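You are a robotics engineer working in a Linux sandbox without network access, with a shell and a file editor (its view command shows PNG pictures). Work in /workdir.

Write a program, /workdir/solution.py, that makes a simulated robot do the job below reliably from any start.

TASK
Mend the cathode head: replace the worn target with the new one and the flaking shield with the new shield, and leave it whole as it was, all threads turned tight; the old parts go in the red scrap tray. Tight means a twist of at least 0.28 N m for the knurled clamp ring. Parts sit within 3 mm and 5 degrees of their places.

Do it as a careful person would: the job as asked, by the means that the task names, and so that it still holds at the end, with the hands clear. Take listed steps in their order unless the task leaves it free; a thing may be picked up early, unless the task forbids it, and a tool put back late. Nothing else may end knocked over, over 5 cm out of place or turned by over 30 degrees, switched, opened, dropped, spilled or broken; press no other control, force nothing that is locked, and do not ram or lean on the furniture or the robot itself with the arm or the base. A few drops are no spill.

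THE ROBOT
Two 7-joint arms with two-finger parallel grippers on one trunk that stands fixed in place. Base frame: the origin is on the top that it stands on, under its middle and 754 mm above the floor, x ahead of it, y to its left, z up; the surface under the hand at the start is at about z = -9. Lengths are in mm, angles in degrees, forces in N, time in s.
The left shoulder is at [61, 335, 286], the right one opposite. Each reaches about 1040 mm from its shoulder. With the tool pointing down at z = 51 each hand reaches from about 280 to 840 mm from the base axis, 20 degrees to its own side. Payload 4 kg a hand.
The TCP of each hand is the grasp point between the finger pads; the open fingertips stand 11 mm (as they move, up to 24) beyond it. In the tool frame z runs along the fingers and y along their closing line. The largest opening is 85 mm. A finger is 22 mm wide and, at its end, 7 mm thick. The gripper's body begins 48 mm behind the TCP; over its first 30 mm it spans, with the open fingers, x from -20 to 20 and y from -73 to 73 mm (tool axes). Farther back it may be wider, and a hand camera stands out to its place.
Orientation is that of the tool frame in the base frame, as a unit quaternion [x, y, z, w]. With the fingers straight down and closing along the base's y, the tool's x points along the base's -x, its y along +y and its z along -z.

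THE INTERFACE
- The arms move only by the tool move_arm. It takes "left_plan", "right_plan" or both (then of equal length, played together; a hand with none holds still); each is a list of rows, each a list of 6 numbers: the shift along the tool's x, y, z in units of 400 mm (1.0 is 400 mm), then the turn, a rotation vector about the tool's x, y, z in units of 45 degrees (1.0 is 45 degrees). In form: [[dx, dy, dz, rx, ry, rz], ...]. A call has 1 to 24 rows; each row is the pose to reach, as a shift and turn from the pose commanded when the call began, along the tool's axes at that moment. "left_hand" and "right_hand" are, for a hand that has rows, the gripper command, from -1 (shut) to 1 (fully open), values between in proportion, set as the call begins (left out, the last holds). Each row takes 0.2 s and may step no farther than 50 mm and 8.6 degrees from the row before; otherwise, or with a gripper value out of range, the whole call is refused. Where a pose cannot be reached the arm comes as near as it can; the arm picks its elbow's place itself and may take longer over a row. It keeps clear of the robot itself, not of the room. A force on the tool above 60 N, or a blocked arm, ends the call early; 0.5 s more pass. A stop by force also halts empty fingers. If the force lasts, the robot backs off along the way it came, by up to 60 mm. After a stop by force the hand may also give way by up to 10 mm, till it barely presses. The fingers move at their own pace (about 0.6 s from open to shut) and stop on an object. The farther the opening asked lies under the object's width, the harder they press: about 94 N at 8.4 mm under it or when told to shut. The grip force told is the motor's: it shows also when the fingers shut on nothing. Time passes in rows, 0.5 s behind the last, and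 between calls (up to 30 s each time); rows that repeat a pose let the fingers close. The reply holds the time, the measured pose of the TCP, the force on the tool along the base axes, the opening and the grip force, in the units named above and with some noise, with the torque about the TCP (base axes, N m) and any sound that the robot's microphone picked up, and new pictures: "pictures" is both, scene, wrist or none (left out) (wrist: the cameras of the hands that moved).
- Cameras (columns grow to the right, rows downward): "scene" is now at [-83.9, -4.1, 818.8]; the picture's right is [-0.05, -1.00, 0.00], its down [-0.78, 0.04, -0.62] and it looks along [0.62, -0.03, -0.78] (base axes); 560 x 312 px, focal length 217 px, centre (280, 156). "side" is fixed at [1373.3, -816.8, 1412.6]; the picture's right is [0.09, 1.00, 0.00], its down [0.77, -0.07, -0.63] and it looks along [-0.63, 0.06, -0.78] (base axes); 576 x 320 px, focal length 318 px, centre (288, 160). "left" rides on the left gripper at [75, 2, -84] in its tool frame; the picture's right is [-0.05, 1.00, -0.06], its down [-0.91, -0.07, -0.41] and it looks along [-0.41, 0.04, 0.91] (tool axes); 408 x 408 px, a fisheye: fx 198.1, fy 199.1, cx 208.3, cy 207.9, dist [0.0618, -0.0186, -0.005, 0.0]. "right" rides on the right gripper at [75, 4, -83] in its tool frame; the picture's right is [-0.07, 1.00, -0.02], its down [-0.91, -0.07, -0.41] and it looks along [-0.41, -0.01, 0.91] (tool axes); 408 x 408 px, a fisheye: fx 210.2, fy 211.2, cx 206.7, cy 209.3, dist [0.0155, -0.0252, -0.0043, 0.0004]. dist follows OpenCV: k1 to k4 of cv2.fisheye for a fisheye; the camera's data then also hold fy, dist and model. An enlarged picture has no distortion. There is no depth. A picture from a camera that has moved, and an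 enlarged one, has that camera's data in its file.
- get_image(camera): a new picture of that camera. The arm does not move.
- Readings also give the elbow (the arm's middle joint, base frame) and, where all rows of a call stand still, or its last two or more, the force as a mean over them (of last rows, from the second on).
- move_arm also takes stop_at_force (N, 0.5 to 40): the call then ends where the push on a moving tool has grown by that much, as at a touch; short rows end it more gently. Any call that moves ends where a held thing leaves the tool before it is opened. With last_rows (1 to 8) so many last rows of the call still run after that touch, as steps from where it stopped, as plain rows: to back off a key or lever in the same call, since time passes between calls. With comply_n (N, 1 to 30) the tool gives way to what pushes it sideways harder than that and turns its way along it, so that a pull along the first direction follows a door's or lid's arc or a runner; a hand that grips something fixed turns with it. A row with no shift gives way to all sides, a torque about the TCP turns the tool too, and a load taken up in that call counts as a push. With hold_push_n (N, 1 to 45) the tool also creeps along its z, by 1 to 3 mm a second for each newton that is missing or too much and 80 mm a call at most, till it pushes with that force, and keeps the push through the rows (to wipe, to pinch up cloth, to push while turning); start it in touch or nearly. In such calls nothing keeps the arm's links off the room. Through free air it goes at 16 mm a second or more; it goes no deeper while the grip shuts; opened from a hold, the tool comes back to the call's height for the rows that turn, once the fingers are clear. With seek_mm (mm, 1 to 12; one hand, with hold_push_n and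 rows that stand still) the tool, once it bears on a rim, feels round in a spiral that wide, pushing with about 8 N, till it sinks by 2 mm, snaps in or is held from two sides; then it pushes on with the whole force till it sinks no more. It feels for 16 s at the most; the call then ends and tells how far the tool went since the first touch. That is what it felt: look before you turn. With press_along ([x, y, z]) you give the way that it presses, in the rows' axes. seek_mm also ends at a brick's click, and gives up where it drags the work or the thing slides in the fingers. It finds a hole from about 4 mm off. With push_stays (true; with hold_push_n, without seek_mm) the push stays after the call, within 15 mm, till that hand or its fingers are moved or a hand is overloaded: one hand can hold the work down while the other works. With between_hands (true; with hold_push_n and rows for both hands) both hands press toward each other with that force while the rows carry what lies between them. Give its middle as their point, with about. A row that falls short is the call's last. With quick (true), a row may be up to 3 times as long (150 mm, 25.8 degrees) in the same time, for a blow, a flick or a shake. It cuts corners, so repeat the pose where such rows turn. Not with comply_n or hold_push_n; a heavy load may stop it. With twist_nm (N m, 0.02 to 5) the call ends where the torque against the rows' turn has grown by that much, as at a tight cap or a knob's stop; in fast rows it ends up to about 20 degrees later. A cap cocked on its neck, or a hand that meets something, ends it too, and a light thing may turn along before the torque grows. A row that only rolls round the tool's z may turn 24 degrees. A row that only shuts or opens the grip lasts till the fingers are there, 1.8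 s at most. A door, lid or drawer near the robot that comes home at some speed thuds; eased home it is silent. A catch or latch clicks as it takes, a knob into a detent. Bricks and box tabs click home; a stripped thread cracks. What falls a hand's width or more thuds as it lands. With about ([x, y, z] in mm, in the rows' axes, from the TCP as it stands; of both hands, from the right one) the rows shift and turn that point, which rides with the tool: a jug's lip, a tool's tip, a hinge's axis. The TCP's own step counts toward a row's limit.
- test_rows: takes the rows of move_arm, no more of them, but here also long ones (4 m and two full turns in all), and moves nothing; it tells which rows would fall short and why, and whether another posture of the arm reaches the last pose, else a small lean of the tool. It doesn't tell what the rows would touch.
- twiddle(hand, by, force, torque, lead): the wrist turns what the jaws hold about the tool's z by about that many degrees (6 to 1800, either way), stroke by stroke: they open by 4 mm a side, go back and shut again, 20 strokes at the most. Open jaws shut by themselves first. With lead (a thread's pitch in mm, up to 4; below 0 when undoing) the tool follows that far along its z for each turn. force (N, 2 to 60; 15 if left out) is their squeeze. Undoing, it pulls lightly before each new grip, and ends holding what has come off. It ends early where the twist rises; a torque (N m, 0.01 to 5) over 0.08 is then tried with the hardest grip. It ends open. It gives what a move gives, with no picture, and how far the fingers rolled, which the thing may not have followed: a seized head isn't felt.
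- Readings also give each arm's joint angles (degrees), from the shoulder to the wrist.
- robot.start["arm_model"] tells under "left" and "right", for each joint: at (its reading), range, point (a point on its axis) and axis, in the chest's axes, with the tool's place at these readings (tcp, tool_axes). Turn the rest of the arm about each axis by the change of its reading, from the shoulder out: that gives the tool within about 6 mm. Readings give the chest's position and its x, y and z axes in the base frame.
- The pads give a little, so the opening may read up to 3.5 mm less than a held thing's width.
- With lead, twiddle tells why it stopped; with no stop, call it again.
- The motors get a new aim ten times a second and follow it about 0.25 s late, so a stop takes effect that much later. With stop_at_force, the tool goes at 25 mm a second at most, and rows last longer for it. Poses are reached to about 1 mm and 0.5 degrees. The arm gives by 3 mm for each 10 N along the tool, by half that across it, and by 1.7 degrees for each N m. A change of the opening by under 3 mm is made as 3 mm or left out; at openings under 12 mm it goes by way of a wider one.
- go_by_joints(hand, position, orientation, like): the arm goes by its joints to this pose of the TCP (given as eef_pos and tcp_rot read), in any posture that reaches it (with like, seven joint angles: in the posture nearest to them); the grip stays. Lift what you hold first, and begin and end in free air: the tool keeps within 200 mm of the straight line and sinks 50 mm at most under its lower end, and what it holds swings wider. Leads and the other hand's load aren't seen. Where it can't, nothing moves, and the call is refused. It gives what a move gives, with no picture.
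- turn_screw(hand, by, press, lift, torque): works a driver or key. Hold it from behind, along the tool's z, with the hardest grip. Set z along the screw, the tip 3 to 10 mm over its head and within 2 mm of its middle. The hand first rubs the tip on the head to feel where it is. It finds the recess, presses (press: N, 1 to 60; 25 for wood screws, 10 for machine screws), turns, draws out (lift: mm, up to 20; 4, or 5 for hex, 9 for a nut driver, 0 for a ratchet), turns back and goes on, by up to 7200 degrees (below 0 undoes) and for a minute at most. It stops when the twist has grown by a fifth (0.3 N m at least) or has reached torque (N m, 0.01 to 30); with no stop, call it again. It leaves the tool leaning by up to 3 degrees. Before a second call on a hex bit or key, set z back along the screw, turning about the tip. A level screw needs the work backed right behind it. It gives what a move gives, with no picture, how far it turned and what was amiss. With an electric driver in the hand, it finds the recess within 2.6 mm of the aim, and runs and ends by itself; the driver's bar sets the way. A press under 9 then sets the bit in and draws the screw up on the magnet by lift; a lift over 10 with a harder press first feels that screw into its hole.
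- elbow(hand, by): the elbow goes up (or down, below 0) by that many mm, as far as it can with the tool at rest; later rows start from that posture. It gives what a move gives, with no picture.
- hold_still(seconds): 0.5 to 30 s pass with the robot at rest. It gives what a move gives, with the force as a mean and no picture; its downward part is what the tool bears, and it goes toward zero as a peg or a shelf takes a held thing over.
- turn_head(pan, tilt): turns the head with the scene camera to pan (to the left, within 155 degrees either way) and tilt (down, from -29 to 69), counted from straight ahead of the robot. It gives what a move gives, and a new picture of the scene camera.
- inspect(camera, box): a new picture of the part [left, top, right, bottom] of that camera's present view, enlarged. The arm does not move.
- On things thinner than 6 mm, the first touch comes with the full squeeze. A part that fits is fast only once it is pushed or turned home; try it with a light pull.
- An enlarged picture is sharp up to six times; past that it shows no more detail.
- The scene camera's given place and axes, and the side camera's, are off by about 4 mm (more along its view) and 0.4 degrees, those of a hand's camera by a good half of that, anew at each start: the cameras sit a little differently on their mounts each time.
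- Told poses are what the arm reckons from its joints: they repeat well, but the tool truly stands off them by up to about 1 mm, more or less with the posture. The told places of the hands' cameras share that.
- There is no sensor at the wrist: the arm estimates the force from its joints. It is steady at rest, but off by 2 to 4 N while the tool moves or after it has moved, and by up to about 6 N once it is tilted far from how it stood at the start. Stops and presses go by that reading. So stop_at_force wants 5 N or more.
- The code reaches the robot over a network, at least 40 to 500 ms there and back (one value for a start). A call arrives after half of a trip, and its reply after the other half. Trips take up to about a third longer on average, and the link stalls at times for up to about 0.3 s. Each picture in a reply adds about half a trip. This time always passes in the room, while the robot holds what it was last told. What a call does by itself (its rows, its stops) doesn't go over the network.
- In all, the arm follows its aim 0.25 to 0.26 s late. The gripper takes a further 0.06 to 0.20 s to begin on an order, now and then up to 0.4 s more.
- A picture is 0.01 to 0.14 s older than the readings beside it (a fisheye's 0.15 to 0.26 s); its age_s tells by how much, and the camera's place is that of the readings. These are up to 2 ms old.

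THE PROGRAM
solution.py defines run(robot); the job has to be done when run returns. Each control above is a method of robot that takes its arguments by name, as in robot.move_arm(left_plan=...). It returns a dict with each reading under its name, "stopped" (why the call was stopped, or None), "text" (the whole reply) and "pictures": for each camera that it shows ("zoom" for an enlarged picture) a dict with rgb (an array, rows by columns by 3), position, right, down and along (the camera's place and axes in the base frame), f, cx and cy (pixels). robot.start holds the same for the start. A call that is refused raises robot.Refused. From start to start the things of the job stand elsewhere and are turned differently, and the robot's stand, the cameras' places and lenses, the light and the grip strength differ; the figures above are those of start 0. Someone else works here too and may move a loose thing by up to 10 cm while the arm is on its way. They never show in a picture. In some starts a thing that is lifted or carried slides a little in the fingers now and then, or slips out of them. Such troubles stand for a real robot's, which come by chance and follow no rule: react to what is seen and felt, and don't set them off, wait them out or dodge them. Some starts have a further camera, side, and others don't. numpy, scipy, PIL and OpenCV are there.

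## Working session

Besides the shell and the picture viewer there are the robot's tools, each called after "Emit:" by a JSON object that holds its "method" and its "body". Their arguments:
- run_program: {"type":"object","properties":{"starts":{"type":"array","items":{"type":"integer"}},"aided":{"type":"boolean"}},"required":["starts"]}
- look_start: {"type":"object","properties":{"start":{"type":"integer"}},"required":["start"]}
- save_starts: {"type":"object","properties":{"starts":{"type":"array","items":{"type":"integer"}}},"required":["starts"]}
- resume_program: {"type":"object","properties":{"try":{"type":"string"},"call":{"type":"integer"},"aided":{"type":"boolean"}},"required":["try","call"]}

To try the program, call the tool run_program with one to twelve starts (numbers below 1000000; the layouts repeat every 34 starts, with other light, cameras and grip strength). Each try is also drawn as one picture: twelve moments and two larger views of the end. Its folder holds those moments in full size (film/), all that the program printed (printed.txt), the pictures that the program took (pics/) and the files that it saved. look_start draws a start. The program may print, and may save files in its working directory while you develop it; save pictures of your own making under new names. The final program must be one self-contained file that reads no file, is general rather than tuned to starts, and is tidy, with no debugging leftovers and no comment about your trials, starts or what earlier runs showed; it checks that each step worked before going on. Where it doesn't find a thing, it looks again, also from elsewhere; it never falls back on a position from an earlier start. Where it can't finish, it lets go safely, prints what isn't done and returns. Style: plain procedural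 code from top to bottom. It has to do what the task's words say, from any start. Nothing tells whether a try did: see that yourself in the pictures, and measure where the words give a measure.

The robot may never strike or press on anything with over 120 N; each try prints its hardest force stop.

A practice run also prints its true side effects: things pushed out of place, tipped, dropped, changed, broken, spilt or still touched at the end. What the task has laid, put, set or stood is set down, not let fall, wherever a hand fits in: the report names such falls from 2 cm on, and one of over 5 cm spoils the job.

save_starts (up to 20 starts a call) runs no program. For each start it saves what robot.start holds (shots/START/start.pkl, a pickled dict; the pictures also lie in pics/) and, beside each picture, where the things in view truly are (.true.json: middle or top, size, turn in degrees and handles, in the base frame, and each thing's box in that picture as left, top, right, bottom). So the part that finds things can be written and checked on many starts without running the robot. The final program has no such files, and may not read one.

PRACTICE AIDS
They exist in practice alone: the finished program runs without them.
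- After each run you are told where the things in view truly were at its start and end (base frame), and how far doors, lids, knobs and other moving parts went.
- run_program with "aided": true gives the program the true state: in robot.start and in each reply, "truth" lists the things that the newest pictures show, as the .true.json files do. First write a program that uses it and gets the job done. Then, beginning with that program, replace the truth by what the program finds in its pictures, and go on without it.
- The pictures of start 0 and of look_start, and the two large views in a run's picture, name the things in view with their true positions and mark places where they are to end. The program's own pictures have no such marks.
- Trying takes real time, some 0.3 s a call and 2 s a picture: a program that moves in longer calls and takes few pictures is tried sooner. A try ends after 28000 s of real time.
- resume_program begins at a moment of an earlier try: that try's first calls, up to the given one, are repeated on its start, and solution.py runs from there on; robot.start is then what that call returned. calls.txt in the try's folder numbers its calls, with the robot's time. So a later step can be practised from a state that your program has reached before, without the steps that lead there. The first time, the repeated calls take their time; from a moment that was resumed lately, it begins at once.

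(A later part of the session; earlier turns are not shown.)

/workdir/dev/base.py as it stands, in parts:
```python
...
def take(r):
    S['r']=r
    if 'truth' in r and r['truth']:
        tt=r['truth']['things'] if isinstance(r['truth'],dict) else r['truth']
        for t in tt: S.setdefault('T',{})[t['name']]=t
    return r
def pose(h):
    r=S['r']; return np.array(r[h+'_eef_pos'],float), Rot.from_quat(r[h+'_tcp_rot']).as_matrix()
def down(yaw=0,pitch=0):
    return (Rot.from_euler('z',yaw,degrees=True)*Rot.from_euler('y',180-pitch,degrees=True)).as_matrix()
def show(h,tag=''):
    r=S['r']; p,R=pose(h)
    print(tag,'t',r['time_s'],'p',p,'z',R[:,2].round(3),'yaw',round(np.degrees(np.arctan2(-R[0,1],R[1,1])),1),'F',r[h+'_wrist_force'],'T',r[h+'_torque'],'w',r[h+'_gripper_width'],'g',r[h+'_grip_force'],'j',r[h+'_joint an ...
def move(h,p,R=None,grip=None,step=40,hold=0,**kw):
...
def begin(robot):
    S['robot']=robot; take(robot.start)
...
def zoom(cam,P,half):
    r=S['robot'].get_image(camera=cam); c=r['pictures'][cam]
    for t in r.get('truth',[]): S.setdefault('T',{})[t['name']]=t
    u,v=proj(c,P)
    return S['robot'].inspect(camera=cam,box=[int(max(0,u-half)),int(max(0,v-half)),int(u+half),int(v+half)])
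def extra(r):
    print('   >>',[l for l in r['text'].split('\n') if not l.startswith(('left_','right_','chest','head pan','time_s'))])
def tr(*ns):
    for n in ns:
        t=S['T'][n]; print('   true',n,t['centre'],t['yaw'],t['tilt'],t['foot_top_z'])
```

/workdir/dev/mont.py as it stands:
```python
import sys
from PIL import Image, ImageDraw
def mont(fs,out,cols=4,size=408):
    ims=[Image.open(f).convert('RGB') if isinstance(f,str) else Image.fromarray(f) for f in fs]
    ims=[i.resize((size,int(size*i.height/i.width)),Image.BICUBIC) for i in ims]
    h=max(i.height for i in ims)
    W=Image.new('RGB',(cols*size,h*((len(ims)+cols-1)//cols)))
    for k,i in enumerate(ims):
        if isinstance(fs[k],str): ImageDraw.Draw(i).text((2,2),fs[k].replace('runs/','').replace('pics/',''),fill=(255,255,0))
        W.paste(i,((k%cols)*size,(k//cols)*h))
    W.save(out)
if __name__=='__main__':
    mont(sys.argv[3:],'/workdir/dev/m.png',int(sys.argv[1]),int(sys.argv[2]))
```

Emit:
{"method": "resume_program", "body": {"try": "004_start7", "call": 13, "aided": true}}

```text
start 7: the program ran to its end; ended at 101 s after 15 calls; force stops 0; side effects: the hand isn't clear of sputter head; picture: runs/005_start7/film.png
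truly, at the start (base frame, mm): cathode head middle [303.0, -362.0, 23.0], turned -74.0 degrees; new target middle [195.0, -245.0, 7.0], turned -95.0 degrees; knurled clamp ring middle [303.0, -362.0, 44.0], turned -74.0 degrees; new shield middle [183.0, -176.0, 24.0], turned 98.0 degrees; worn target middle [303.0, -362.0, 47.0], turned -74.0 degrees; flaking shield middle [303.0, -362.0, 38.0], turned -74.0 degrees; scrap tray top [252.0, -596.0, 6.0], turned 97.0 degrees; sputter leaflet middle [561.0, -389.0, 117.0], turned -91.0 degrees; sputter head kit board middle [303.0, -376.0, -2.0], turned -92.0 degrees; blue lab t-shirt middle [247.0, 122.0, 38.0], its own corners (two of the hem, then the upper outer ends) [[254.0, 28.0, -2.0], [228.0, 133.0, -4.0], [375.0, 39.0, 6.0], [186.0, 53.0, -5.0]], the middle of its top edge [281.0, 232.0, -1.0], 12% lying open; red scrap tray middle [252.0, -596.0, 12.0], turned 97.0 degrees
truly, at the end (base frame, mm): cathode head middle [303.0, -362.0, 23.0], turned -74.0 degrees; new target middle [195.0, -245.0, 7.0], turned -95.0 degrees; knurled clamp ring middle [303.0, -362.0, 47.0], turned 56.0 degrees; new shield middle [183.0, -176.0, 24.0], turned 98.0 degrees; worn target middle [303.0, -362.0, 47.0], turned -74.0 degrees; flaking shield middle [253.0, -630.0, 28.0], turned -94.0 degrees; scrap tray top [252.0, -596.0, 6.0], turned 97.0 degrees; sputter head kit board middle [303.0, -376.0, -2.0], turned -92.0 degrees; red scrap tray middle [252.0, -596.0, 12.0], turned 97.0 degrees; sputter leaflet middle [561.0, -389.0, 117.0], turned -91.0 degrees; blue lab t-shirt middle [247.0, 122.0, 38.0], its own corners (two of the hem, then the upper outer ends) [[254.0, 28.0, -2.0], [228.0, 133.0, -4.0], [375.0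, 39.0, 6.0], [186.0, 53.0, -5.0]], the middle of its top edge [281.0, 232.0, -1.0], 12% lying open
set t 24.3 p [ 252.7 -629.6   42.8] z [ 0.002  0.004 -1.   ] yaw -49.8 F [-0.6, 0.0, 1.2] T [0.07, -0.11, 0.17] w 57.3 g 24.1 j [-22.2, 41.7, 51.1, 124.3, -53.7, 40.2, -118.6] stop stopped in row 6 (right hand): the force on the tool changed by as much as was asked; the commanded pose now lies on the row's line, as far along as the tool got
   >> ["right joints allow a turn about the tool's z of: [70.0, -360.0]", "stopped in row 6 (right hand): the force on the tool changed by as much as was asked; the commanded pose now lies on the row's line, as far along as the tool got"]
open t 26.3 p [ 252.7 -629.7   42.8] z [ 0.002  0.004 -1.   ] yaw -49.8 F [-0.2, -0.6, 0.1] T [0.11, -0.07, 0.18] w 80.1 g 0.0 j [-22.2, 41.7, 51.1, 124.3, -53.7, 40.2, -118.6] stop None
at ring t 35.6 p [ 303.1 -362.6   53.6] z [-0.008  0.    -1.   ] yaw -30.3 F [-2.0, -1.3, -1.2] T [0.45, -0.15, -0.04] w 60.0 g 0.7 j [29.3, 31.1, 50.4, 143.4, -57.4, 28.1, -139.4] stop None
tw t 99.5 p [ 302.7 -361.9   57.3] z [ 0.01   0.005 -1.   ] yaw -80.2 F [0.0, -0.1, -1.2] T [0.12, 0.16, 0.02] w 72.0 g 0.1 j [-29.7, 26.5, -27.7, 142.0, 41.1, 17.8, 64.8] stop None
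   >> ['fingers rolled: -850.0', 'strokes: 5']
   true cathode head [303.0, -362.0, 23.0] -74.0 0 [2.0, 43.0]
   true knurled clamp ring [303.0, -362.0, 47.0] 56.0 0 [36.0, 57.0]
   true worn target [303.0, -362.0, 47.0] -74.0 0 [41.0, 52.0]
```

```bash
cd /workdir; cat runs/005_start7/calls.txt | tail -17; python3 dev/mont.py 3 560 $(ls runs/005_start7/pics/*zoom.png  runs/005_start7/pics/*right.png| grep -v 000_)
```

```text
12 15.8 s move_arm
13 18.0 s move_arm
14 20.9 s move_arm
15 22.3 s move_arm
16 24.3 s move_arm
17 26.3 s move_arm
18 27.7 s move_arm
19 30.6 s move_arm
20 30.9 s get_image
21 31.4 s inspect
22 33.5 s move_arm
23 33.8 s get_image
24 34.3 s inspect
25 35.6 s move_arm
26 99.5 s twiddle
27 99.8 s get_image
28 100.2 s inspect
```

View /workdir/dev/m.png

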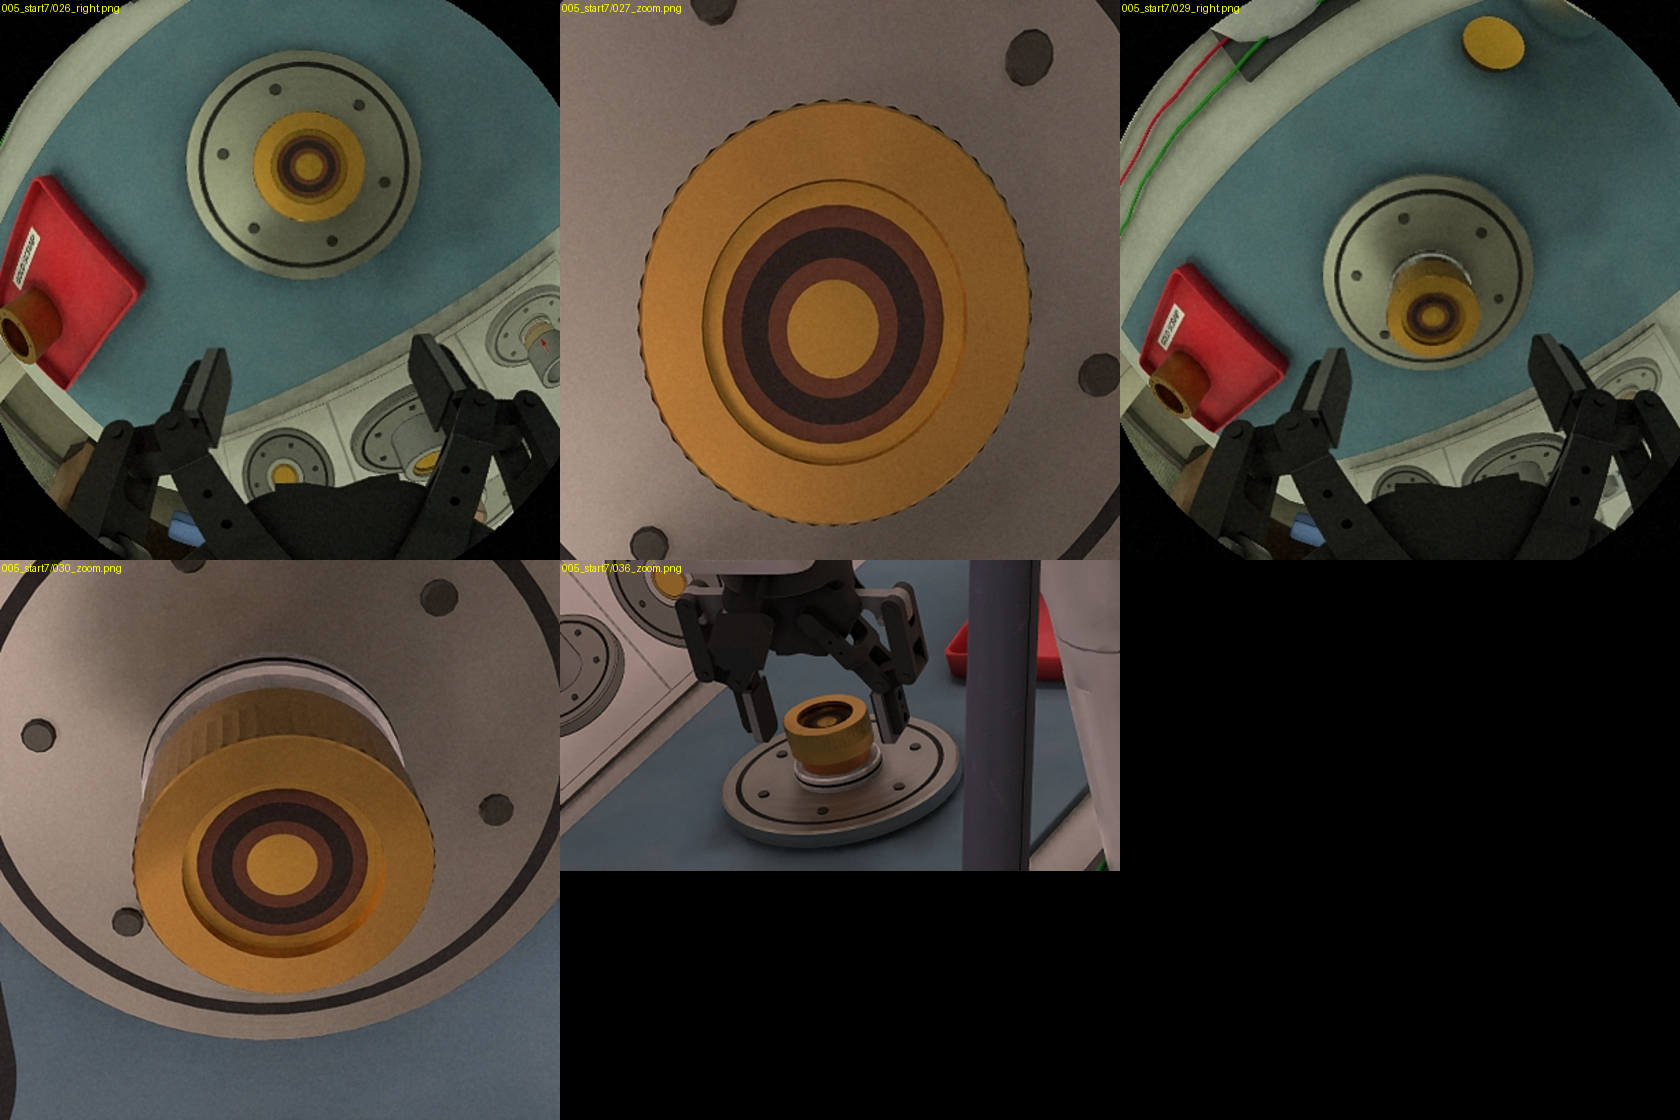

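```bash
cd /workdir; cat dev/base.py > solution.py; cat >> solution.py <<'E'
def run(robot):
    begin(robot)
    h='right'
    H=np.array([303,-362,23.]); Y=-30
    for i in range(8):
        r=take(robot.twiddle(hand=h,by=-340,force=30,lead=-1.0)); show(h,'tw'); extra(r)
        zoom('side',[H[0],H[1],50],18); tr('knurled clamp ring')
        if r[h+'_gripper_width']<52: break
    p,R=pose(h)
    r=move(h,p+[0,0,30],step=3,stop_at_force=10); show(h,'up'); extra(r)
    zoom('side',[H[0],H[1],60],18); tr('knurled clamp ring')
E
```

```text
(no output)
```

Emit:
{"method": "resume_program", "body": {"try": "005_start7", "call": 26, "aided": true}}

```text
start 7: the program ran to its end; ended at 114 s after 6 calls; force stops 0; side effects: sputter ring is still touched; picture: runs/006_start7/film.png
truly, at the start (base frame, mm): cathode head middle [303.0, -362.0, 23.0], turned -74.0 degrees; new target middle [195.0, -245.0, 7.0], turned -95.0 degrees; knurled clamp ring middle [303.0, -362.0, 44.0], turned -74.0 degrees; new shield middle [183.0, -176.0, 24.0], turned 98.0 degrees; worn target middle [303.0, -362.0, 47.0], turned -74.0 degrees; flaking shield middle [303.0, -362.0, 38.0], turned -74.0 degrees; scrap tray top [252.0, -596.0, 6.0], turned 97.0 degrees; sputter leaflet middle [561.0, -389.0, 117.0], turned -91.0 degrees; sputter head kit board middle [303.0, -376.0, -2.0], turned -92.0 degrees; blue lab t-shirt middle [247.0, 122.0, 38.0], its own corners (two of the hem, then the upper outer ends) [[254.0, 28.0, -2.0], [228.0, 133.0, -4.0], [375.0, 39.0, 6.0], [186.0, 53.0, -5.0]], the middle of its top edge [281.0, 232.0, -1.0], 12% lying open; red scrap tray middle [252.0, -596.0, 12.0], turned 97.0 degrees
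truly, at the end (base frame, mm): cathode head middle [303.0, -362.0, 23.0], turned -74.0 degrees; new target middle [195.0, -245.0, 7.0], turned -95.0 degrees; knurled clamp ring middle [304.0, -362.0, 82.0], turned -174.0 degrees; new shield middle [183.0, -176.0, 24.0], turned 98.0 degrees; worn target middle [303.0, -362.0, 47.0], turned -74.0 degrees; flaking shield middle [253.0, -630.0, 28.0], turned -94.0 degrees; scrap tray top [252.0, -596.0, 6.0], turned 97.0 degrees; sputter head kit board middle [303.0, -376.0, -2.0], turned -92.0 degrees; sputter leaflet middle [561.0, -389.0, 117.0], turned -91.0 degrees; red scrap tray middle [252.0, -596.0, 12.0], turned 97.0 degrees; blue lab t-shirt middle [247.0, 122.0, 38.0], its own corners (two of the hem, then the upper outer ends) [[254.0, 28.0, -2.0], [228.0, 133.0, -4.0], [375.0, 39.0, 6.0], [186.0, 53.0, -5.0]], the middle of its top edge [281.0, 232.0, -1.0], 12% lying open
tw t 108.7 p [ 302.8 -362.3   63.2] z [ 0.01   0.007 -1.   ] yaw 49.7 F [-0.7, -0.7, -3.1] T [0.18, 0.02, -0.19] w 48.9 g 86.7 j [-53.0, 39.4, -63.1, 141.0, 65.5, 38.0, 166.3] stop it has come off its thread and is still held
   >> ['fingers rolled: -130.0', 'strokes: 2', 'stopped: it has come off its thread and is still held']
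   true knurled clamp ring [303.0, -362.0, 52.0] -174.0 1 [41.0, 64.0]
up t 112.5 p [ 303.1 -362.5   93.3] z [ 0.009  0.009 -1.   ] yaw 49.5 F [-0.9, -2.1, -1.6] T [0.26, 0.02, -0.27] w 48.9 g 87.2 j [-61.8, 45.0, -81.1, 138.7, 61.5, 52.2, 166.1] stop None
   >> ["right joints allow a turn about the tool's z of: [360.0, -40.0]"]
   true knurled clamp ring [304.0, -362.0, 82.0] -174.0 1 [71.0, 94.0]
```

```bash
cd /workdir; tail -8 runs/006_start7/calls.txt; cat dev/base.py > solution.py; cat >> solution.py <<'E'
def run(robot):
    begin(robot)
    h='right'
    H=np.array([303,-362,23.]); Y=-30
    zoom(h,pose(h)[0],70)
    move(h,[340,-200,100],down(Y)); 
    move(h,[340,-200,40],down(Y))
    r=move(h,[340,-200,10],down(Y),step=3,stop_at_force=6); show(h,'set'); extra(r)
    r=move(h,pose(h)[0],grip=70,hold=3); show(h,'open')
    move(h,[340,-200,100],down(Y))
    move(h,[H[0]-17,H[1]+10,70],down(Y))
    zoom(h,[H[0],H[1],40],60)
    zoom('side',[H[0],H[1],35],9)
    move(h,[H[0],H[1],75],down(Y),grip=50)
    move(h,[H[0],H[1],65],down(Y)); show(h,'at target')
    r=move(h,pose(h)[0],grip=34,hold=3); show(h,'grip')
    zoom(h,[H[0],H[1],40],60)
    zoom('side',[H[0],H[1],45],12)
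    move(h,[H[0],H[1],100],down(Y),step=5); show(h,'lift')
    zoom(h,[H[0],H[1],60],70); tr('worn target')
    move(h,[252,-560,100],down(Y-60))
    r=move(h,[252,-560,40],down(Y-60))
    r=move(h,[252,-560,10],down(Y-60),step=3,stop_at_force=6); show(h,'set'); extra(r)
    r=move(h,pose(h)[0],grip=50,hold=3); show(h,'open')
    move(h,[252,-560,100],down(Y-60))
    move(h,[H[0]-17,H[1]+10,100],down(Y))
    move(h,[H[0]-17,H[1]+10,70],down(Y))
    zoom(h,[H[0],H[1],35],55)
    zoom('side',[H[0],H[1],30],9)
    move(h,[H[0]+65,H[1]-37,70],down(Y))
    zoom(h,[H[0],H[1],40],55)
    move(h,[H[0],H[1]+45,100],down(-90),grip=0)
    for w in [0,20,37,50,60,85]:
        move(h,[H[0],H[1]+95,40],down(-90),grip=w,hold=2)
        r=move(h,[H[0],H[1]+95,0],down(-90),step=2,stop_at_force=6); show(h,'touch')
E
```

```text
25 35.6 s move_arm
26 99.5 s twiddle
27 108.7 s twiddle
28 109.0 s get_image
29 109.5 s inspect
30 112.5 s move_arm
31 112.8 s get_image
32 113.2 s inspect
```

Emit:
{"method": "resume_program", "body": {"try": "006_start7", "call": 30, "aided": true}}

```text
start 7: the program ran to its end; ended at 184 s after 49 calls; force stops 0; side effects: sputter board is still touched; picture: runs/007_start7/film.png
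truly, at the start (base frame, mm): cathode head middle [303.0, -362.0, 23.0], turned -74.0 degrees; new target middle [195.0, -245.0, 7.0], turned -95.0 degrees; knurled clamp ring middle [303.0, -362.0, 44.0], turned -74.0 degrees; new shield middle [183.0, -176.0, 24.0], turned 98.0 degrees; worn target middle [303.0, -362.0, 47.0], turned -74.0 degrees; flaking shield middle [303.0, -362.0, 38.0], turned -74.0 degrees; scrap tray top [252.0, -596.0, 6.0], turned 97.0 degrees; sputter leaflet middle [561.0, -389.0, 117.0], turned -91.0 degrees; sputter head kit board middle [303.0, -376.0, -2.0], turned -92.0 degrees; blue lab t-shirt middle [247.0, 122.0, 38.0], its own corners (two of the hem, then the upper outer ends) [[254.0, 28.0, -2.0], [228.0, 133.0, -4.0], [375.0, 39.0, 6.0], [186.0, 53.0, -5.0]], the middle of its top edge [281.0, 232.0, -1.0], 12% lying open; red scrap tray middle [252.0, -596.0, 12.0], turned 97.0 degrees
truly, at the end (base frame, mm): cathode head middle [303.0, -362.0, 23.0], turned -74.0 degrees; new target middle [195.0, -245.0, 7.0], turned -95.0 degrees; knurled clamp ring middle [341.0, -200.0, 13.0], turned 106.0 degrees; new shield middle [183.0, -176.0, 24.0], turned 98.0 degrees; worn target middle [253.0, -559.0, 11.0], turned -134.0 degrees; flaking shield middle [253.0, -630.0, 28.0], turned -94.0 degrees; sputter head kit board middle [303.0, -376.0, -2.0], turned -92.0 degrees; sputter leaflet middle [561.0, -389.0, 117.0], turned -91.0 degrees; red scrap tray middle [252.0, -596.0, 12.0], turned 97.0 degrees; blue lab t-shirt middle [247.0, 122.0, 38.0], its own corners (two of the hem, then the upper outer ends) [[254.0, 28.0, -2.0], [228.0, 133.0, -4.0], [375.0, 39.0, 6.0], [186.0, 53.0, -5.0]], the middle of its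 top edge [281.0, 232.0, -1.0], 12% lying open; night run kit board middle [234.0, 11.0, -302.0], turned -91.0 degrees
, as far along as the tool got
   >> ["right joints allow a turn about the tool's z of: [360.0, -110.0]", "stopped in row 6 (right hand): the force on the tool changed by as much as was asked; the commanded pose now lies on the row's line, as far along as the tool got"]
open t 143.7 p [ 252.7 -559.7   30.8] z [-0.    -0.003 -1.   ] yaw -90.1 F [-1.2, 0.4, 0.3] T [0.03, -0.23, -0.1] w 50.1 g 0.1 j [-71.4, 35.5, -28.5, 133.0, 48.3, 21.9, 91.2] stop None
touch t 161.1 p [ 303.8 -267.2   26. ] z [-0.004  0.001 -1.   ] yaw -89.8 F [-0.3, -0.1, -0.2] T [0.0, 0.17, -0.19] w 0.0 g 70.2 j [2.9, 31.9, -14.7, 141.9, 46.6, 10.5, 28.5] stop stopped in row 10 (right hand): the force on the tool changed by as much as was asked; the commanded pose now lies on the row's line, as far along as the tool got
touch t 165.2 p [ 303.4 -266.6   26. ] z [-0.003  0.    -1.   ] yaw -90.3 F [-0.5, -1.7, -1.6] T [0.24, -0.04, -0.2] w 20.1 g 0.0 j [3.6, 31.8, -14.1, 142.1, 46.8, 10.1, 27.7] stop stopped in row 9 (right hand): the force on the tool changed by as much as was asked; the commanded pose now lies on the row's line, as far along as the tool got
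touch t 169.6 p [ 302.8 -267.1   24.8] z [ 0.003  0.    -1.   ] yaw -89.7 F [-0.2, 0.9, 2.2] T [-0.04, 0.17, -0.18] w 36.9 g 0.1 j [4.5, 31.9, -13.0, 142.4, 47.8, 9.3, 27.4] stop stopped in row 10 (right hand): the force on the tool changed by as much as was asked; the commanded pose now lies on the row's line, as far along as the tool got
touch t 174.0 p [ 303.1 -266.5   22.8] z [ 0.003 -0.    -1.   ] yaw -90.2 F [-1.5, 0.0, -0.1] T [0.03, -0.18, -0.11] w 50.1 g 0.3 j [5.2, 32.2, -12.2, 142.4, 48.0, 8.8, 26.5] stop stopped in row 11 (right hand): the force on the tool changed by as much as was asked; the commanded pose now lies on the row's line, as far along as the tool got
touch t 178.7 p [ 303.2 -266.9   20.9] z [ 0.  0. -1.] yaw -89.7 F [-2.2, 0.8, -1.1] T [0.15, -0.24, -0.05] w 60.0 g 0.3 j [5.6, 32.6, -11.5, 142.5, 48.9, 8.2, 26.4] stop stopped in row 12 (right hand): the force on the tool changed by as much as was asked; the commanded pose now lies on the row's line, as far along as the tool got
touch t 184.1 p [ 302.9 -266.8   12.8] z [-0.003  0.    -1.   ] yaw -90.3 F [0.5, -0.7, 0.3] T [0.2, 0.39, -0.07] w 85.2 g 0.2 j [8.7, 34.1, -7.5, 142.8, 50.3, 5.4, 24.7] stop stopped in row 16 (right hand): the force on the tool changed by as much as was asked; the commanded pose now lies on the row's line, as far along as the tool got
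```

```bash
cd /workdir; head -12 runs/007_start7/printed.txt | cut -c1-170; python3 dev/mont.py 3 560 $(ls runs/007_start7/pics/*zoom.png )
```

```text
set t 119.9 p [ 341.1 -199.6   23.6] z [ 0.002  0.001 -1.   ] yaw -30.1 F [-1.6, -1.1, 2.1] T [0.19, 0.04, -0.03] w 48.9 g 85.6 j [-3.1, 40.4, -38.3, 131.4, 59.9, 27.6, 6
   >> ["right joints allow a turn about the tool's z of: [360.0, -130.0]", "stopped in row 8 (right hand): the force on the tool changed by as much as was asked; the comm
open t 121.9 p [ 341.2 -199.6   23.6] z [ 0.002  0.001 -1.   ] yaw -30.1 F [-1.0, -0.7, 1.0] T [0.15, 0.04, -0.04] w 69.6 g 0.0 j [-3.1, 40.4, -38.3, 131.4, 60.0, 27.6, 6
at target t 129.2 p [ 304.2 -362.5   64.7] z [-0.002  0.001 -1.   ] yaw -29.9 F [-2.5, -0.6, -1.2] T [0.02, -0.17, -0.05] w 50.1 g 0.1 j [-44.4, 31.6, -48.9, 140.3, 54.6,
grip t 131.3 p [ 303.7 -362.5   66.1] z [-0.001 -0.002 -1.   ] yaw -30.0 F [0.7, -1.8, 4.1] T [0.22, 0.28, -0.18] w 36.9 g 26.0 j [-44.7, 31.3, -49.3, 140.3, 54.2, 29.1, 
lift t 135.3 p [ 302.4 -362.3   99. ] z [ 0.005  0.003 -1.   ] yaw -30.0 F [-1.1, -0.3, -1.1] T [0.11, -0.01, -0.07] w 36.9 g 25.5 j [-54.1, 27.2, -60.0, 138.3, 43.5, 34.
   true worn target [302.0, -362.0, 79.0] -74.0 0 [74.0, 85.0]
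set t 141.9 p [ 252.7 -559.7   30.8] z [-0.    -0.003 -1.   ] yaw -90.1 F [-1.6, 0.5, 1.4] T [0.1, -0.24, -0.1] w 36.9 g 25.6 j [-71.4, 35.5, -28.5, 133.0, 48.3, 21.9, 91
   >> ["right joints allow a turn about the tool's z of: [360.0, -110.0]", "stopped in row 6 (right hand): the force on the tool changed by as much as was asked; the comm
open t 143.7 p [ 252.7 -559.7   30.8] z [-0.    -0.003 -1.   ] yaw -90.1 F [-1.2, 0.4, 0.3] T [0.03, -0.23, -0.1] w 50.1 g 0.1 j [-71.4, 35.5, -28.5, 133.0, 48.3, 21.9, 9
touch t 161.1 p [ 303.8 -267.2   26. ] z [-0.004  0.001 -1.   ] yaw -89.8 F [-0.3, -0.1, -0.2] T [0.0, 0.17, -0.19] w 0.0 g 70.2 j [2.9, 31.9, -14.7, 141.9, 46.6, 10.5, 2
touch t 165.2 p [ 303.4 -266.6   26. ] z [-0.003  0.    -1.   ] yaw -90.3 F [-0.5, -1.7, -1.6] T [0.24, -0.04, -0.2] w 20.1 g 0.0 j [3.6, 31.8, -14.1, 142.1, 46.8, 10.1, 
```

View /workdir/dev/m.png

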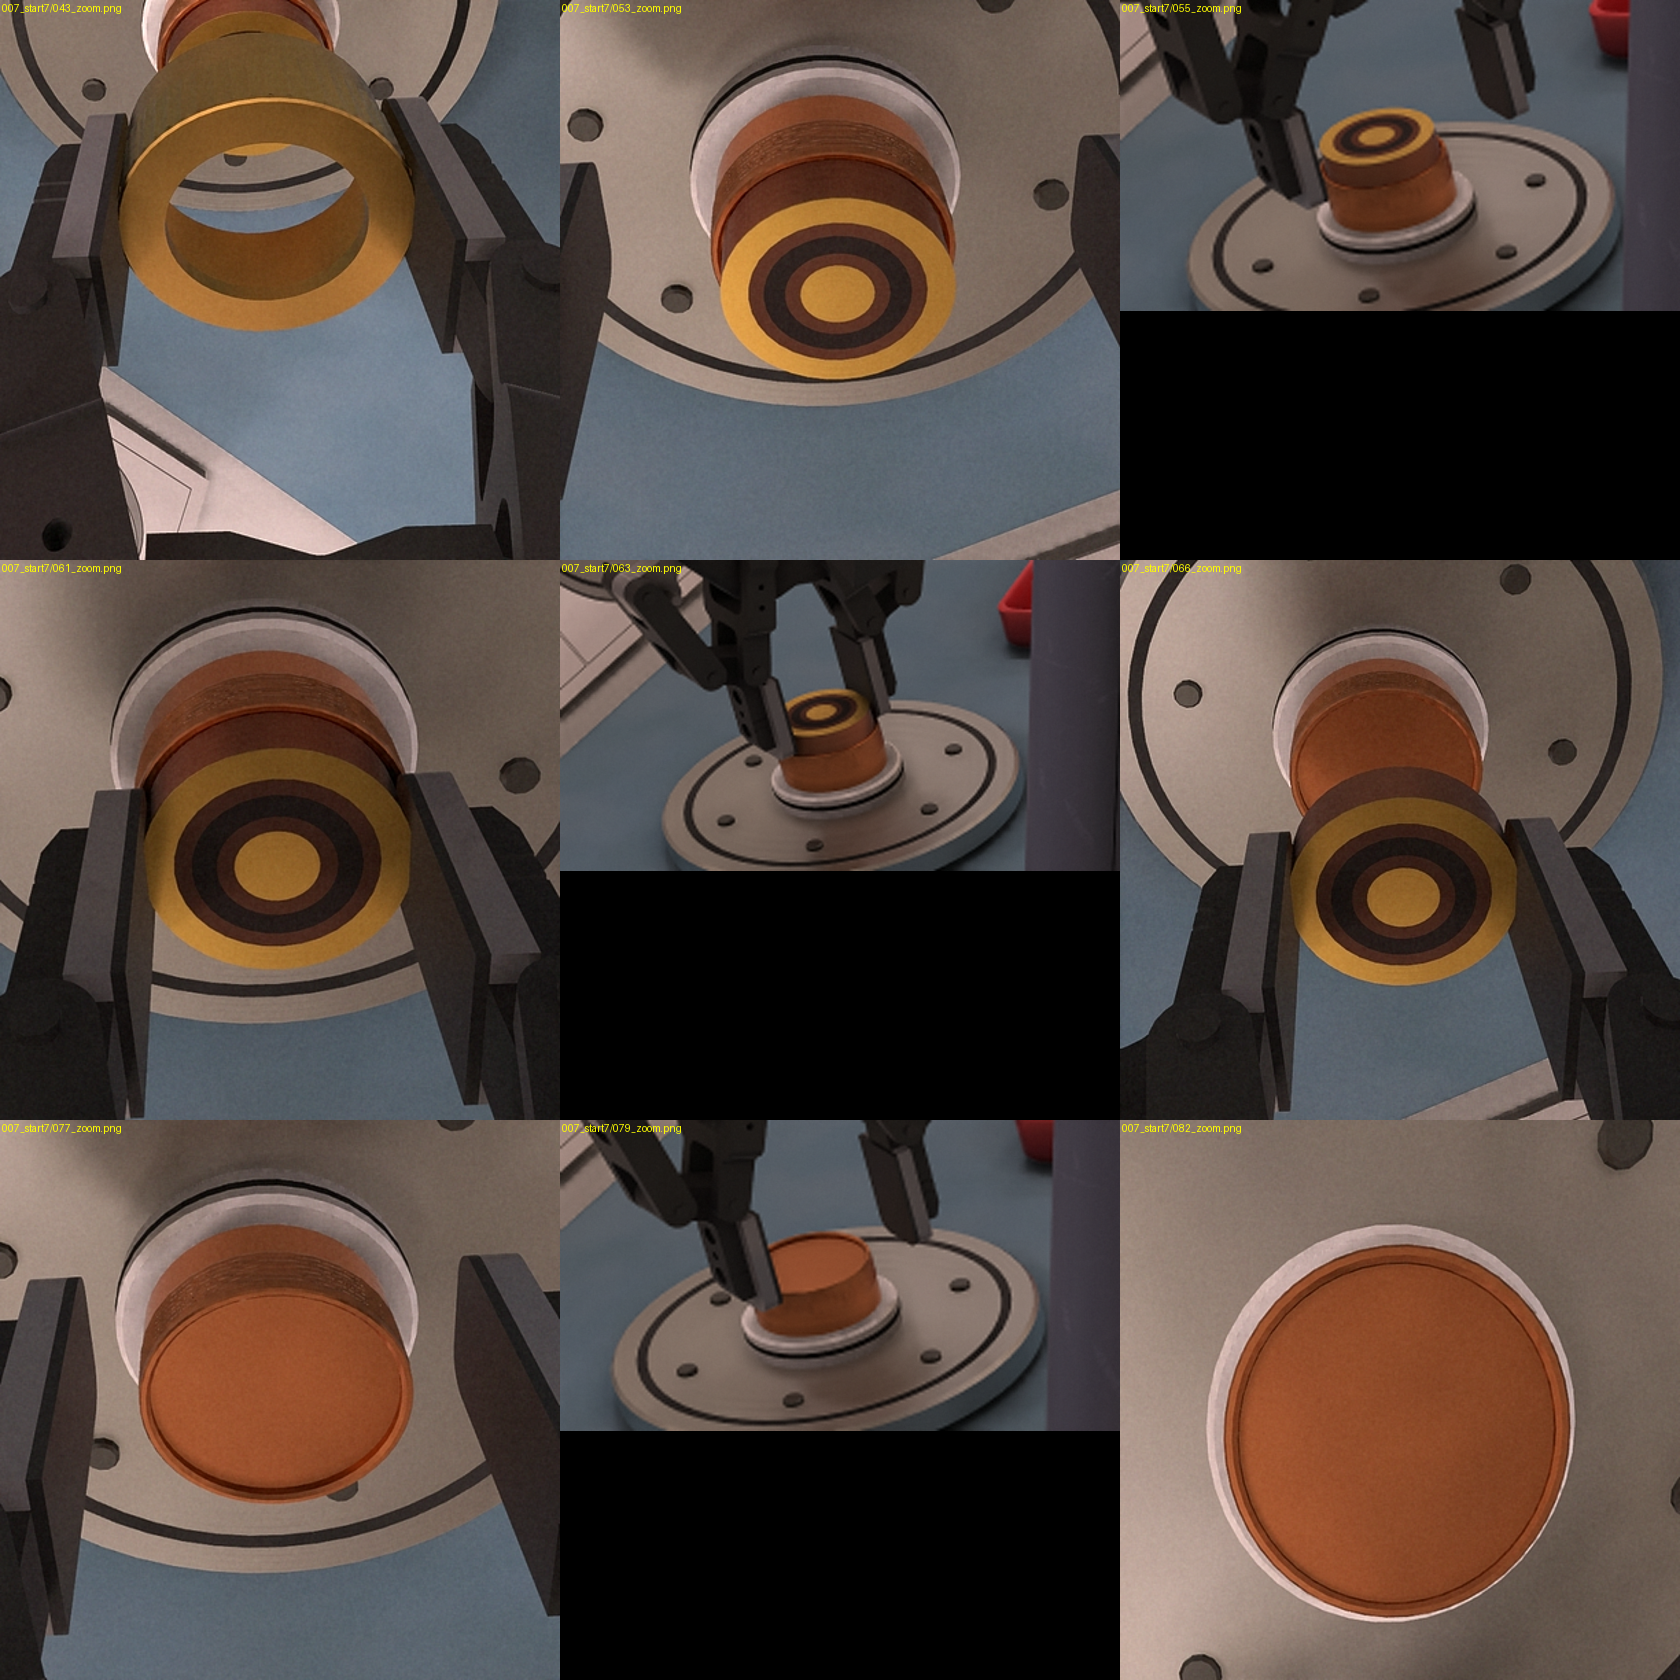

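```bash
cd /workdir; tail -22 runs/007_start7/calls.txt | tr '\n' ';'; sed -i "s/,'stop',r\['stopped'\])/,'stop',(r['stopped'] or '')[:70])/; s/,'j',r\[h+'_joint angles'\]//" dev/base.py; sed -i "s/'chest','head pan','time_s'/'chest','head pan','time_s','right joints','left joints','stopped in row'/" dev/base.py; cat dev/base.py > solution.py; cat >> solution.py <<'E'
def run(robot):
    begin(robot)
    h='right'
    H=np.array([303,-362,23.]); Y=-90
    move(h,pose(h)[0]+[0,0,90],grip=50)
    zoom('side',pose(h)[0]+[0,0,80],28)
    move(h,[252.7,-559.7,100],down(Y))
    move(h,[252.7,-559.7,33],down(Y))
    move(h,pose(h)[0],grip=33,hold=3); show(h,'grip')
    move(h,[252.7,-559.7,90],down(Y))
    for dx in [3,2,1.3,0.7,0,-0.7,-1.3,-2,0]:
        move(h,[H[0]+dx,H[1],76],down(Y))
        r=move(h,[H[0]+dx,H[1],62],down(Y),step=1,stop_at_force=6); show(h,'touch %s'%dx)
    move(h,pose(h)[0],grip=50,hold=3)
    zoom(h,[H[0],H[1],40],60); tr('worn target')
    move(h,[H[0],H[1],100],down(Y))
    move(h,[341,-199.6,100],down(Y),grip=65)
    move(h,[341,-199.6,27],down(Y))
    move(h,pose(h)[0],grip=44,hold=3); show(h,'grip')
    move(h,[341,-199.6,100],down(Y))
    move(h,[H[0],H[1],100],down(Y))
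    for dx in [3,2,1.3,0.7,-0.7,-1.3,-2,0]:
        move(h,[H[0]+dx,H[1],82],down(Y)); show(h,'up')
        r=move(h,[H[0]+dx,H[1],55],down(Y),step=1.5,stop_at_force=6); show(h,'touch %s'%dx)
    zoom(h,[H[0],H[1],40],70); tr('knurled clamp ring')
E
```

```text
58 147.5 s move_arm;59 148.5 s move_arm;60 148.8 s get_image;61 149.3 s inspect;62 149.7 s get_image;63 150.2 s inspect;64 152.5 s move_arm;65 152.8 s get_image;66 153.3 s inspect;67 155.8 s move_arm;68 158.3 s move_arm;69 161.1 s move_arm;70 162.5 s move_arm;71 165.2 s move_arm;72 166.6 s move_arm;73 169.6 s move_arm;74 170.9 s move_arm;75 174.0 s move_arm;76 175.4 s move_arm;77 178.7 s move_arm;78 180.1 s move_arm;79 184.1 s move_arm;
```

Emit:
{"method": "resume_program", "body": {"try": "007_start7", "call": 79, "aided": true}}

```text
start 7: the program ran to its end; ended at 281 s after 52 calls; force stops 0; side effects: sputter ring is still touched; picture: runs/008_start7/film.png
truly, at the start (base frame, mm): cathode head middle [303.0, -362.0, 23.0], turned -74.0 degrees; new target middle [195.0, -245.0, 7.0], turned -95.0 degrees; knurled clamp ring middle [303.0, -362.0, 44.0], turned -74.0 degrees; new shield middle [183.0, -176.0, 24.0], turned 98.0 degrees; worn target middle [303.0, -362.0, 47.0], turned -74.0 degrees; flaking shield middle [303.0, -362.0, 38.0], turned -74.0 degrees; scrap tray top [252.0, -596.0, 6.0], turned 97.0 degrees; sputter leaflet middle [561.0, -389.0, 117.0], turned -91.0 degrees; sputter head kit board middle [303.0, -376.0, -2.0], turned -92.0 degrees; blue lab t-shirt middle [247.0, 122.0, 38.0], its own corners (two of the hem, then the upper outer ends) [[254.0, 28.0, -2.0], [228.0, 133.0, -4.0], [375.0, 39.0, 6.0], [186.0, 53.0, -5.0]], the middle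 of its top edge [281.0, 232.0, -1.0], 12% lying open; red scrap tray middle [252.0, -596.0, 12.0], turned 97.0 degrees
truly, at the end (base frame, mm): cathode head middle [304.0, -361.0, 23.0], turned -74.0 degrees; new target middle [195.0, -245.0, 7.0], turned -95.0 degrees; knurled clamp ring middle [304.0, -361.0, 49.0], turned 105.0 degrees; new shield middle [183.0, -176.0, 24.0], turned 98.0 degrees; worn target middle [304.0, -361.0, 47.0], turned -132.0 degrees; flaking shield middle [253.0, -630.0, 28.0], turned -94.0 degrees; scrap tray top [252.0, -596.0, 6.0], turned 97.0 degrees; sputter head kit board middle [303.0, -376.0, -2.0], turned -92.0 degrees; red scrap tray middle [252.0, -596.0, 12.0], turned 97.0 degrees; sputter leaflet middle [561.0, -389.0, 117.0], turned -91.0 degrees; blue lab t-shirt middle [247.0, 122.0, 38.0], its own corners (two of the hem, then the upper outer ends) [[254.0, 28.0, -2.0], [228.0, 133.0, -4.0], [375.0, 39.0, 6.0], [186.0, 53.0, -5.0]], the middle of its top edge [281.0, 232.0, -1.0], 12% lying open
: the force on the tool changed by as mu
up t 248.4 p [ 304.4 -362.8   81.5] z [ 0.     0.003 -1.   ] yaw -90.1 F [0.3, -0.6, -1.2] T [0.16, 0.21, -0.22] w 48.9 g 52.3 stop 
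touch 2 t 251.6 p [ 303.9 -362.4   66.3] z [-0.006  0.003 -1.   ] yaw -90.2 F [-1.2, -1.0, -0.1] T [0.13, 0.2, -0.12] w 48.9 g 52.0 stop stopped in row 12 (right hand): the force on the tool changed by as mu
up t 252.6 p [ 305.2 -360.8   82.4] z [ 0.006 -0.011 -1.   ] yaw -89.7 F [-0.8, -1.1, -0.9] T [0.2, 0.06, -0.09] w 48.9 g 52.0 stop 
touch 1.3 t 256.8 p [ 303.2 -362.5   60.6] z [ 0.001  0.004 -1.   ] yaw -90.2 F [-3.2, -3.1, 1.2] T [0.24, -0.06, 0.05] w 48.9 g 51.6 stop stopped in row 17 (right hand): the force on the tool changed by as mu
up t 257.8 p [ 305.5 -361.9   82.6] z [ 0.004  0.001 -1.   ] yaw -90.2 F [-0.8, -2.1, -2.3] T [0.27, -0.03, -0.21] w 48.9 g 51.3 stop 
touch 0.7 t 261.9 p [ 305.1 -361.4   60.6] z [-0.     0.003 -1.   ] yaw -89.7 F [-0.4, 0.8, -4.4] T [0.23, -0.38, 0.0] w 48.9 g 51.4 stop stopped in row 16 (right hand): the force on the tool changed by as mu
up t 262.9 p [ 301.  -362.7   81.9] z [-0.007 -0.004 -1.   ] yaw -90.2 F [-0.8, -1.2, -0.6] T [0.21, 0.01, -0.16] w 48.9 g 51.4 stop 
touch -0.7 t 266.2 p [ 302.2 -362.1   67.6] z [-0.    -0.003 -1.   ] yaw -90.2 F [1.2, 0.0, 0.1] T [0.09, 0.18, 0.04] w 48.9 g 51.2 stop stopped in row 13 (right hand): the force on the tool changed by as mu
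up t 267.2 p [ 300.1 -362.1   82.4] z [ 0.001  0.004 -1.   ] yaw -89.7 F [-0.6, -1.4, -0.1] T [0.21, 0.05, -0.1] w 48.9 g 51.0 stop 
touch -1.3 t 270.7 p [ 302.  -362.2   67.4] z [ 0.004  0.004 -1.   ] yaw -89.7 F [-1.7, -1.0, 1.0] T [0.38, -0.15, -0.11] w 48.9 g 51.3 stop stopped in row 13 (right hand): the force on the tool changed by as mu
up t 271.7 p [ 300.4 -361.4   82.4] z [-0.003 -0.003 -1.   ] yaw -90.2 F [-2.6, 0.1, -1.9] T [0.06, -0.3, -0.14] w 48.9 g 51.1 stop 
touch -2 t 275.0 p [ 301.9 -362.    67.1] z [-0.001 -0.001 -1.   ] yaw -90.2 F [1.3, 0.7, 0.5] T [-0.03, -0.04, 0.14] w 48.9 g 51.4 stop stopped in row 13 (right hand): the force on the tool changed by as mu
up t 276.0 p [ 301.6 -361.9   81.7] z [-0.003 -0.003 -1.   ] yaw -90.2 F [-2.0, 0.0, -3.5] T [0.04, -0.14, -0.33] w 48.9 g 51.6 stop 
touch 0 t 280.0 p [ 303.7 -361.9   62.2] z [ 0.  0. -1.] yaw -90.1 F [1.9, -1.9, -2.4] T [0.39, 0.14, -0.16] w 48.9 g 51.1 stop stopped in row 16 (right hand): the force on the tool changed by as mu
   true knurled clamp ring [304.0, -361.0, 49.0] 105.0 0 [38.0, 60.0]
```

```bash
cd /workdir; head -14 runs/008_start7/printed.txt | cut -c1-150; python3 dev/mont.py 2 800 $(ls runs/008_start7/pics/*zoom.png ); tail -4 runs/008_start7/calls.txt
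```

```text
grip t 193.6 p [ 252.6 -560.1   33.7] z [ 0.006  0.003 -1.   ] yaw -90.2 F [-1.1, -0.2, -0.7] T [0.0, -0.02, -0.14] w 36.9 g 40.3 stop 
touch 3 t 199.1 p [ 306.2 -362.6   70.9] z [-0.003  0.    -1.   ] yaw -90.3 F [-2.9, -1.4, 0.3] T [0.27, -0.35, 0.05] w 36.9 g 40.7 stop stopped in ro
touch 2 t 202.4 p [ 304.9 -362.1   70.9] z [-0.003 -0.    -1.   ] yaw -89.8 F [-1.7, -2.0, -0.6] T [0.26, -0.28, 0.22] w 36.9 g 41.5 stop stopped in r
touch 1.3 t 206.0 p [ 304.3 -361.6   70.6] z [ 0.008  0.    -1.   ] yaw -89.8 F [-0.1, -1.8, 0.9] T [0.25, 0.03, 0.19] w 36.9 g 40.9 stop stopped in r
touch 0.7 t 209.9 p [ 303.3 -363.    68.6] z [-0.001 -0.004 -1.   ] yaw -90.2 F [-2.2, -1.5, 0.5] T [0.02, -0.32, -0.07] w 36.9 g 40.8 stop stopped in
touch 0 t 213.8 p [ 303.5 -362.7   69. ] z [-0.001 -0.004 -1.   ] yaw -90.2 F [-0.4, -1.7, -0.6] T [0.11, -0.02, -0.11] w 36.9 g 41.1 stop stopped in 
touch -0.7 t 217.8 p [ 302.7 -362.7   69. ] z [ 0.006  0.    -1.   ] yaw -89.7 F [-1.2, -0.7, 1.0] T [0.12, -0.07, -0.1] w 36.9 g 41.0 stop stopped in
touch -1.3 t 221.3 p [ 301.4 -360.6   70.4] z [-0.004 -0.001 -1.   ] yaw -90.2 F [-1.4, -0.6, 0.7] T [0.2, -0.05, 0.02] w 36.9 g 41.4 stop stopped in 
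touch -2 t 225.2 p [ 302.7 -362.7   69.3] z [ 0.001  0.004 -1.   ] yaw -90.2 F [-0.8, -1.3, -0.2] T [0.14, -0.16, -0.06] w 36.9 g 40.9 stop stopped in
touch 0 t 229.1 p [ 302.7 -362.5   68.5] z [ 0.    -0.006 -1.   ] yaw -89.7 F [-2.9, -0.5, 4.5] T [0.09, -0.29, -0.11] w 36.9 g 41.1 stop stopped in r
   true worn target [303.0, -362.0, 47.0] -134.0 0 [41.0, 52.0]
grip t 238.0 p [ 341.5 -200.5   26.6] z [ 0.007  0.001 -1.   ] yaw -89.7 F [-1.9, -0.8, 2.3] T [0.11, -0.11, -0.09] w 48.9 g 52.1 stop 
up t 243.3 p [ 305.9 -362.8   81.2] z [ 0.003  0.003 -1.   ] yaw -90.2 F [-1.6, 0.3, 0.2] T [0.06, -0.11, -0.16] w 48.9 g 51.9 stop 
touch 3 t 246.6 p [ 305.6 -361.9   67.6] z [ 0.     0.003 -1.   ] yaw -90.1 F [-2.0, -1.4, 1.6] T [0.31, -0.3, -0.13] w 48.9 g 51.8 stop stopped in ro
128 276.0 s move_arm
129 280.0 s move_arm
130 280.3 s get_image
131 280.8 s inspect
```

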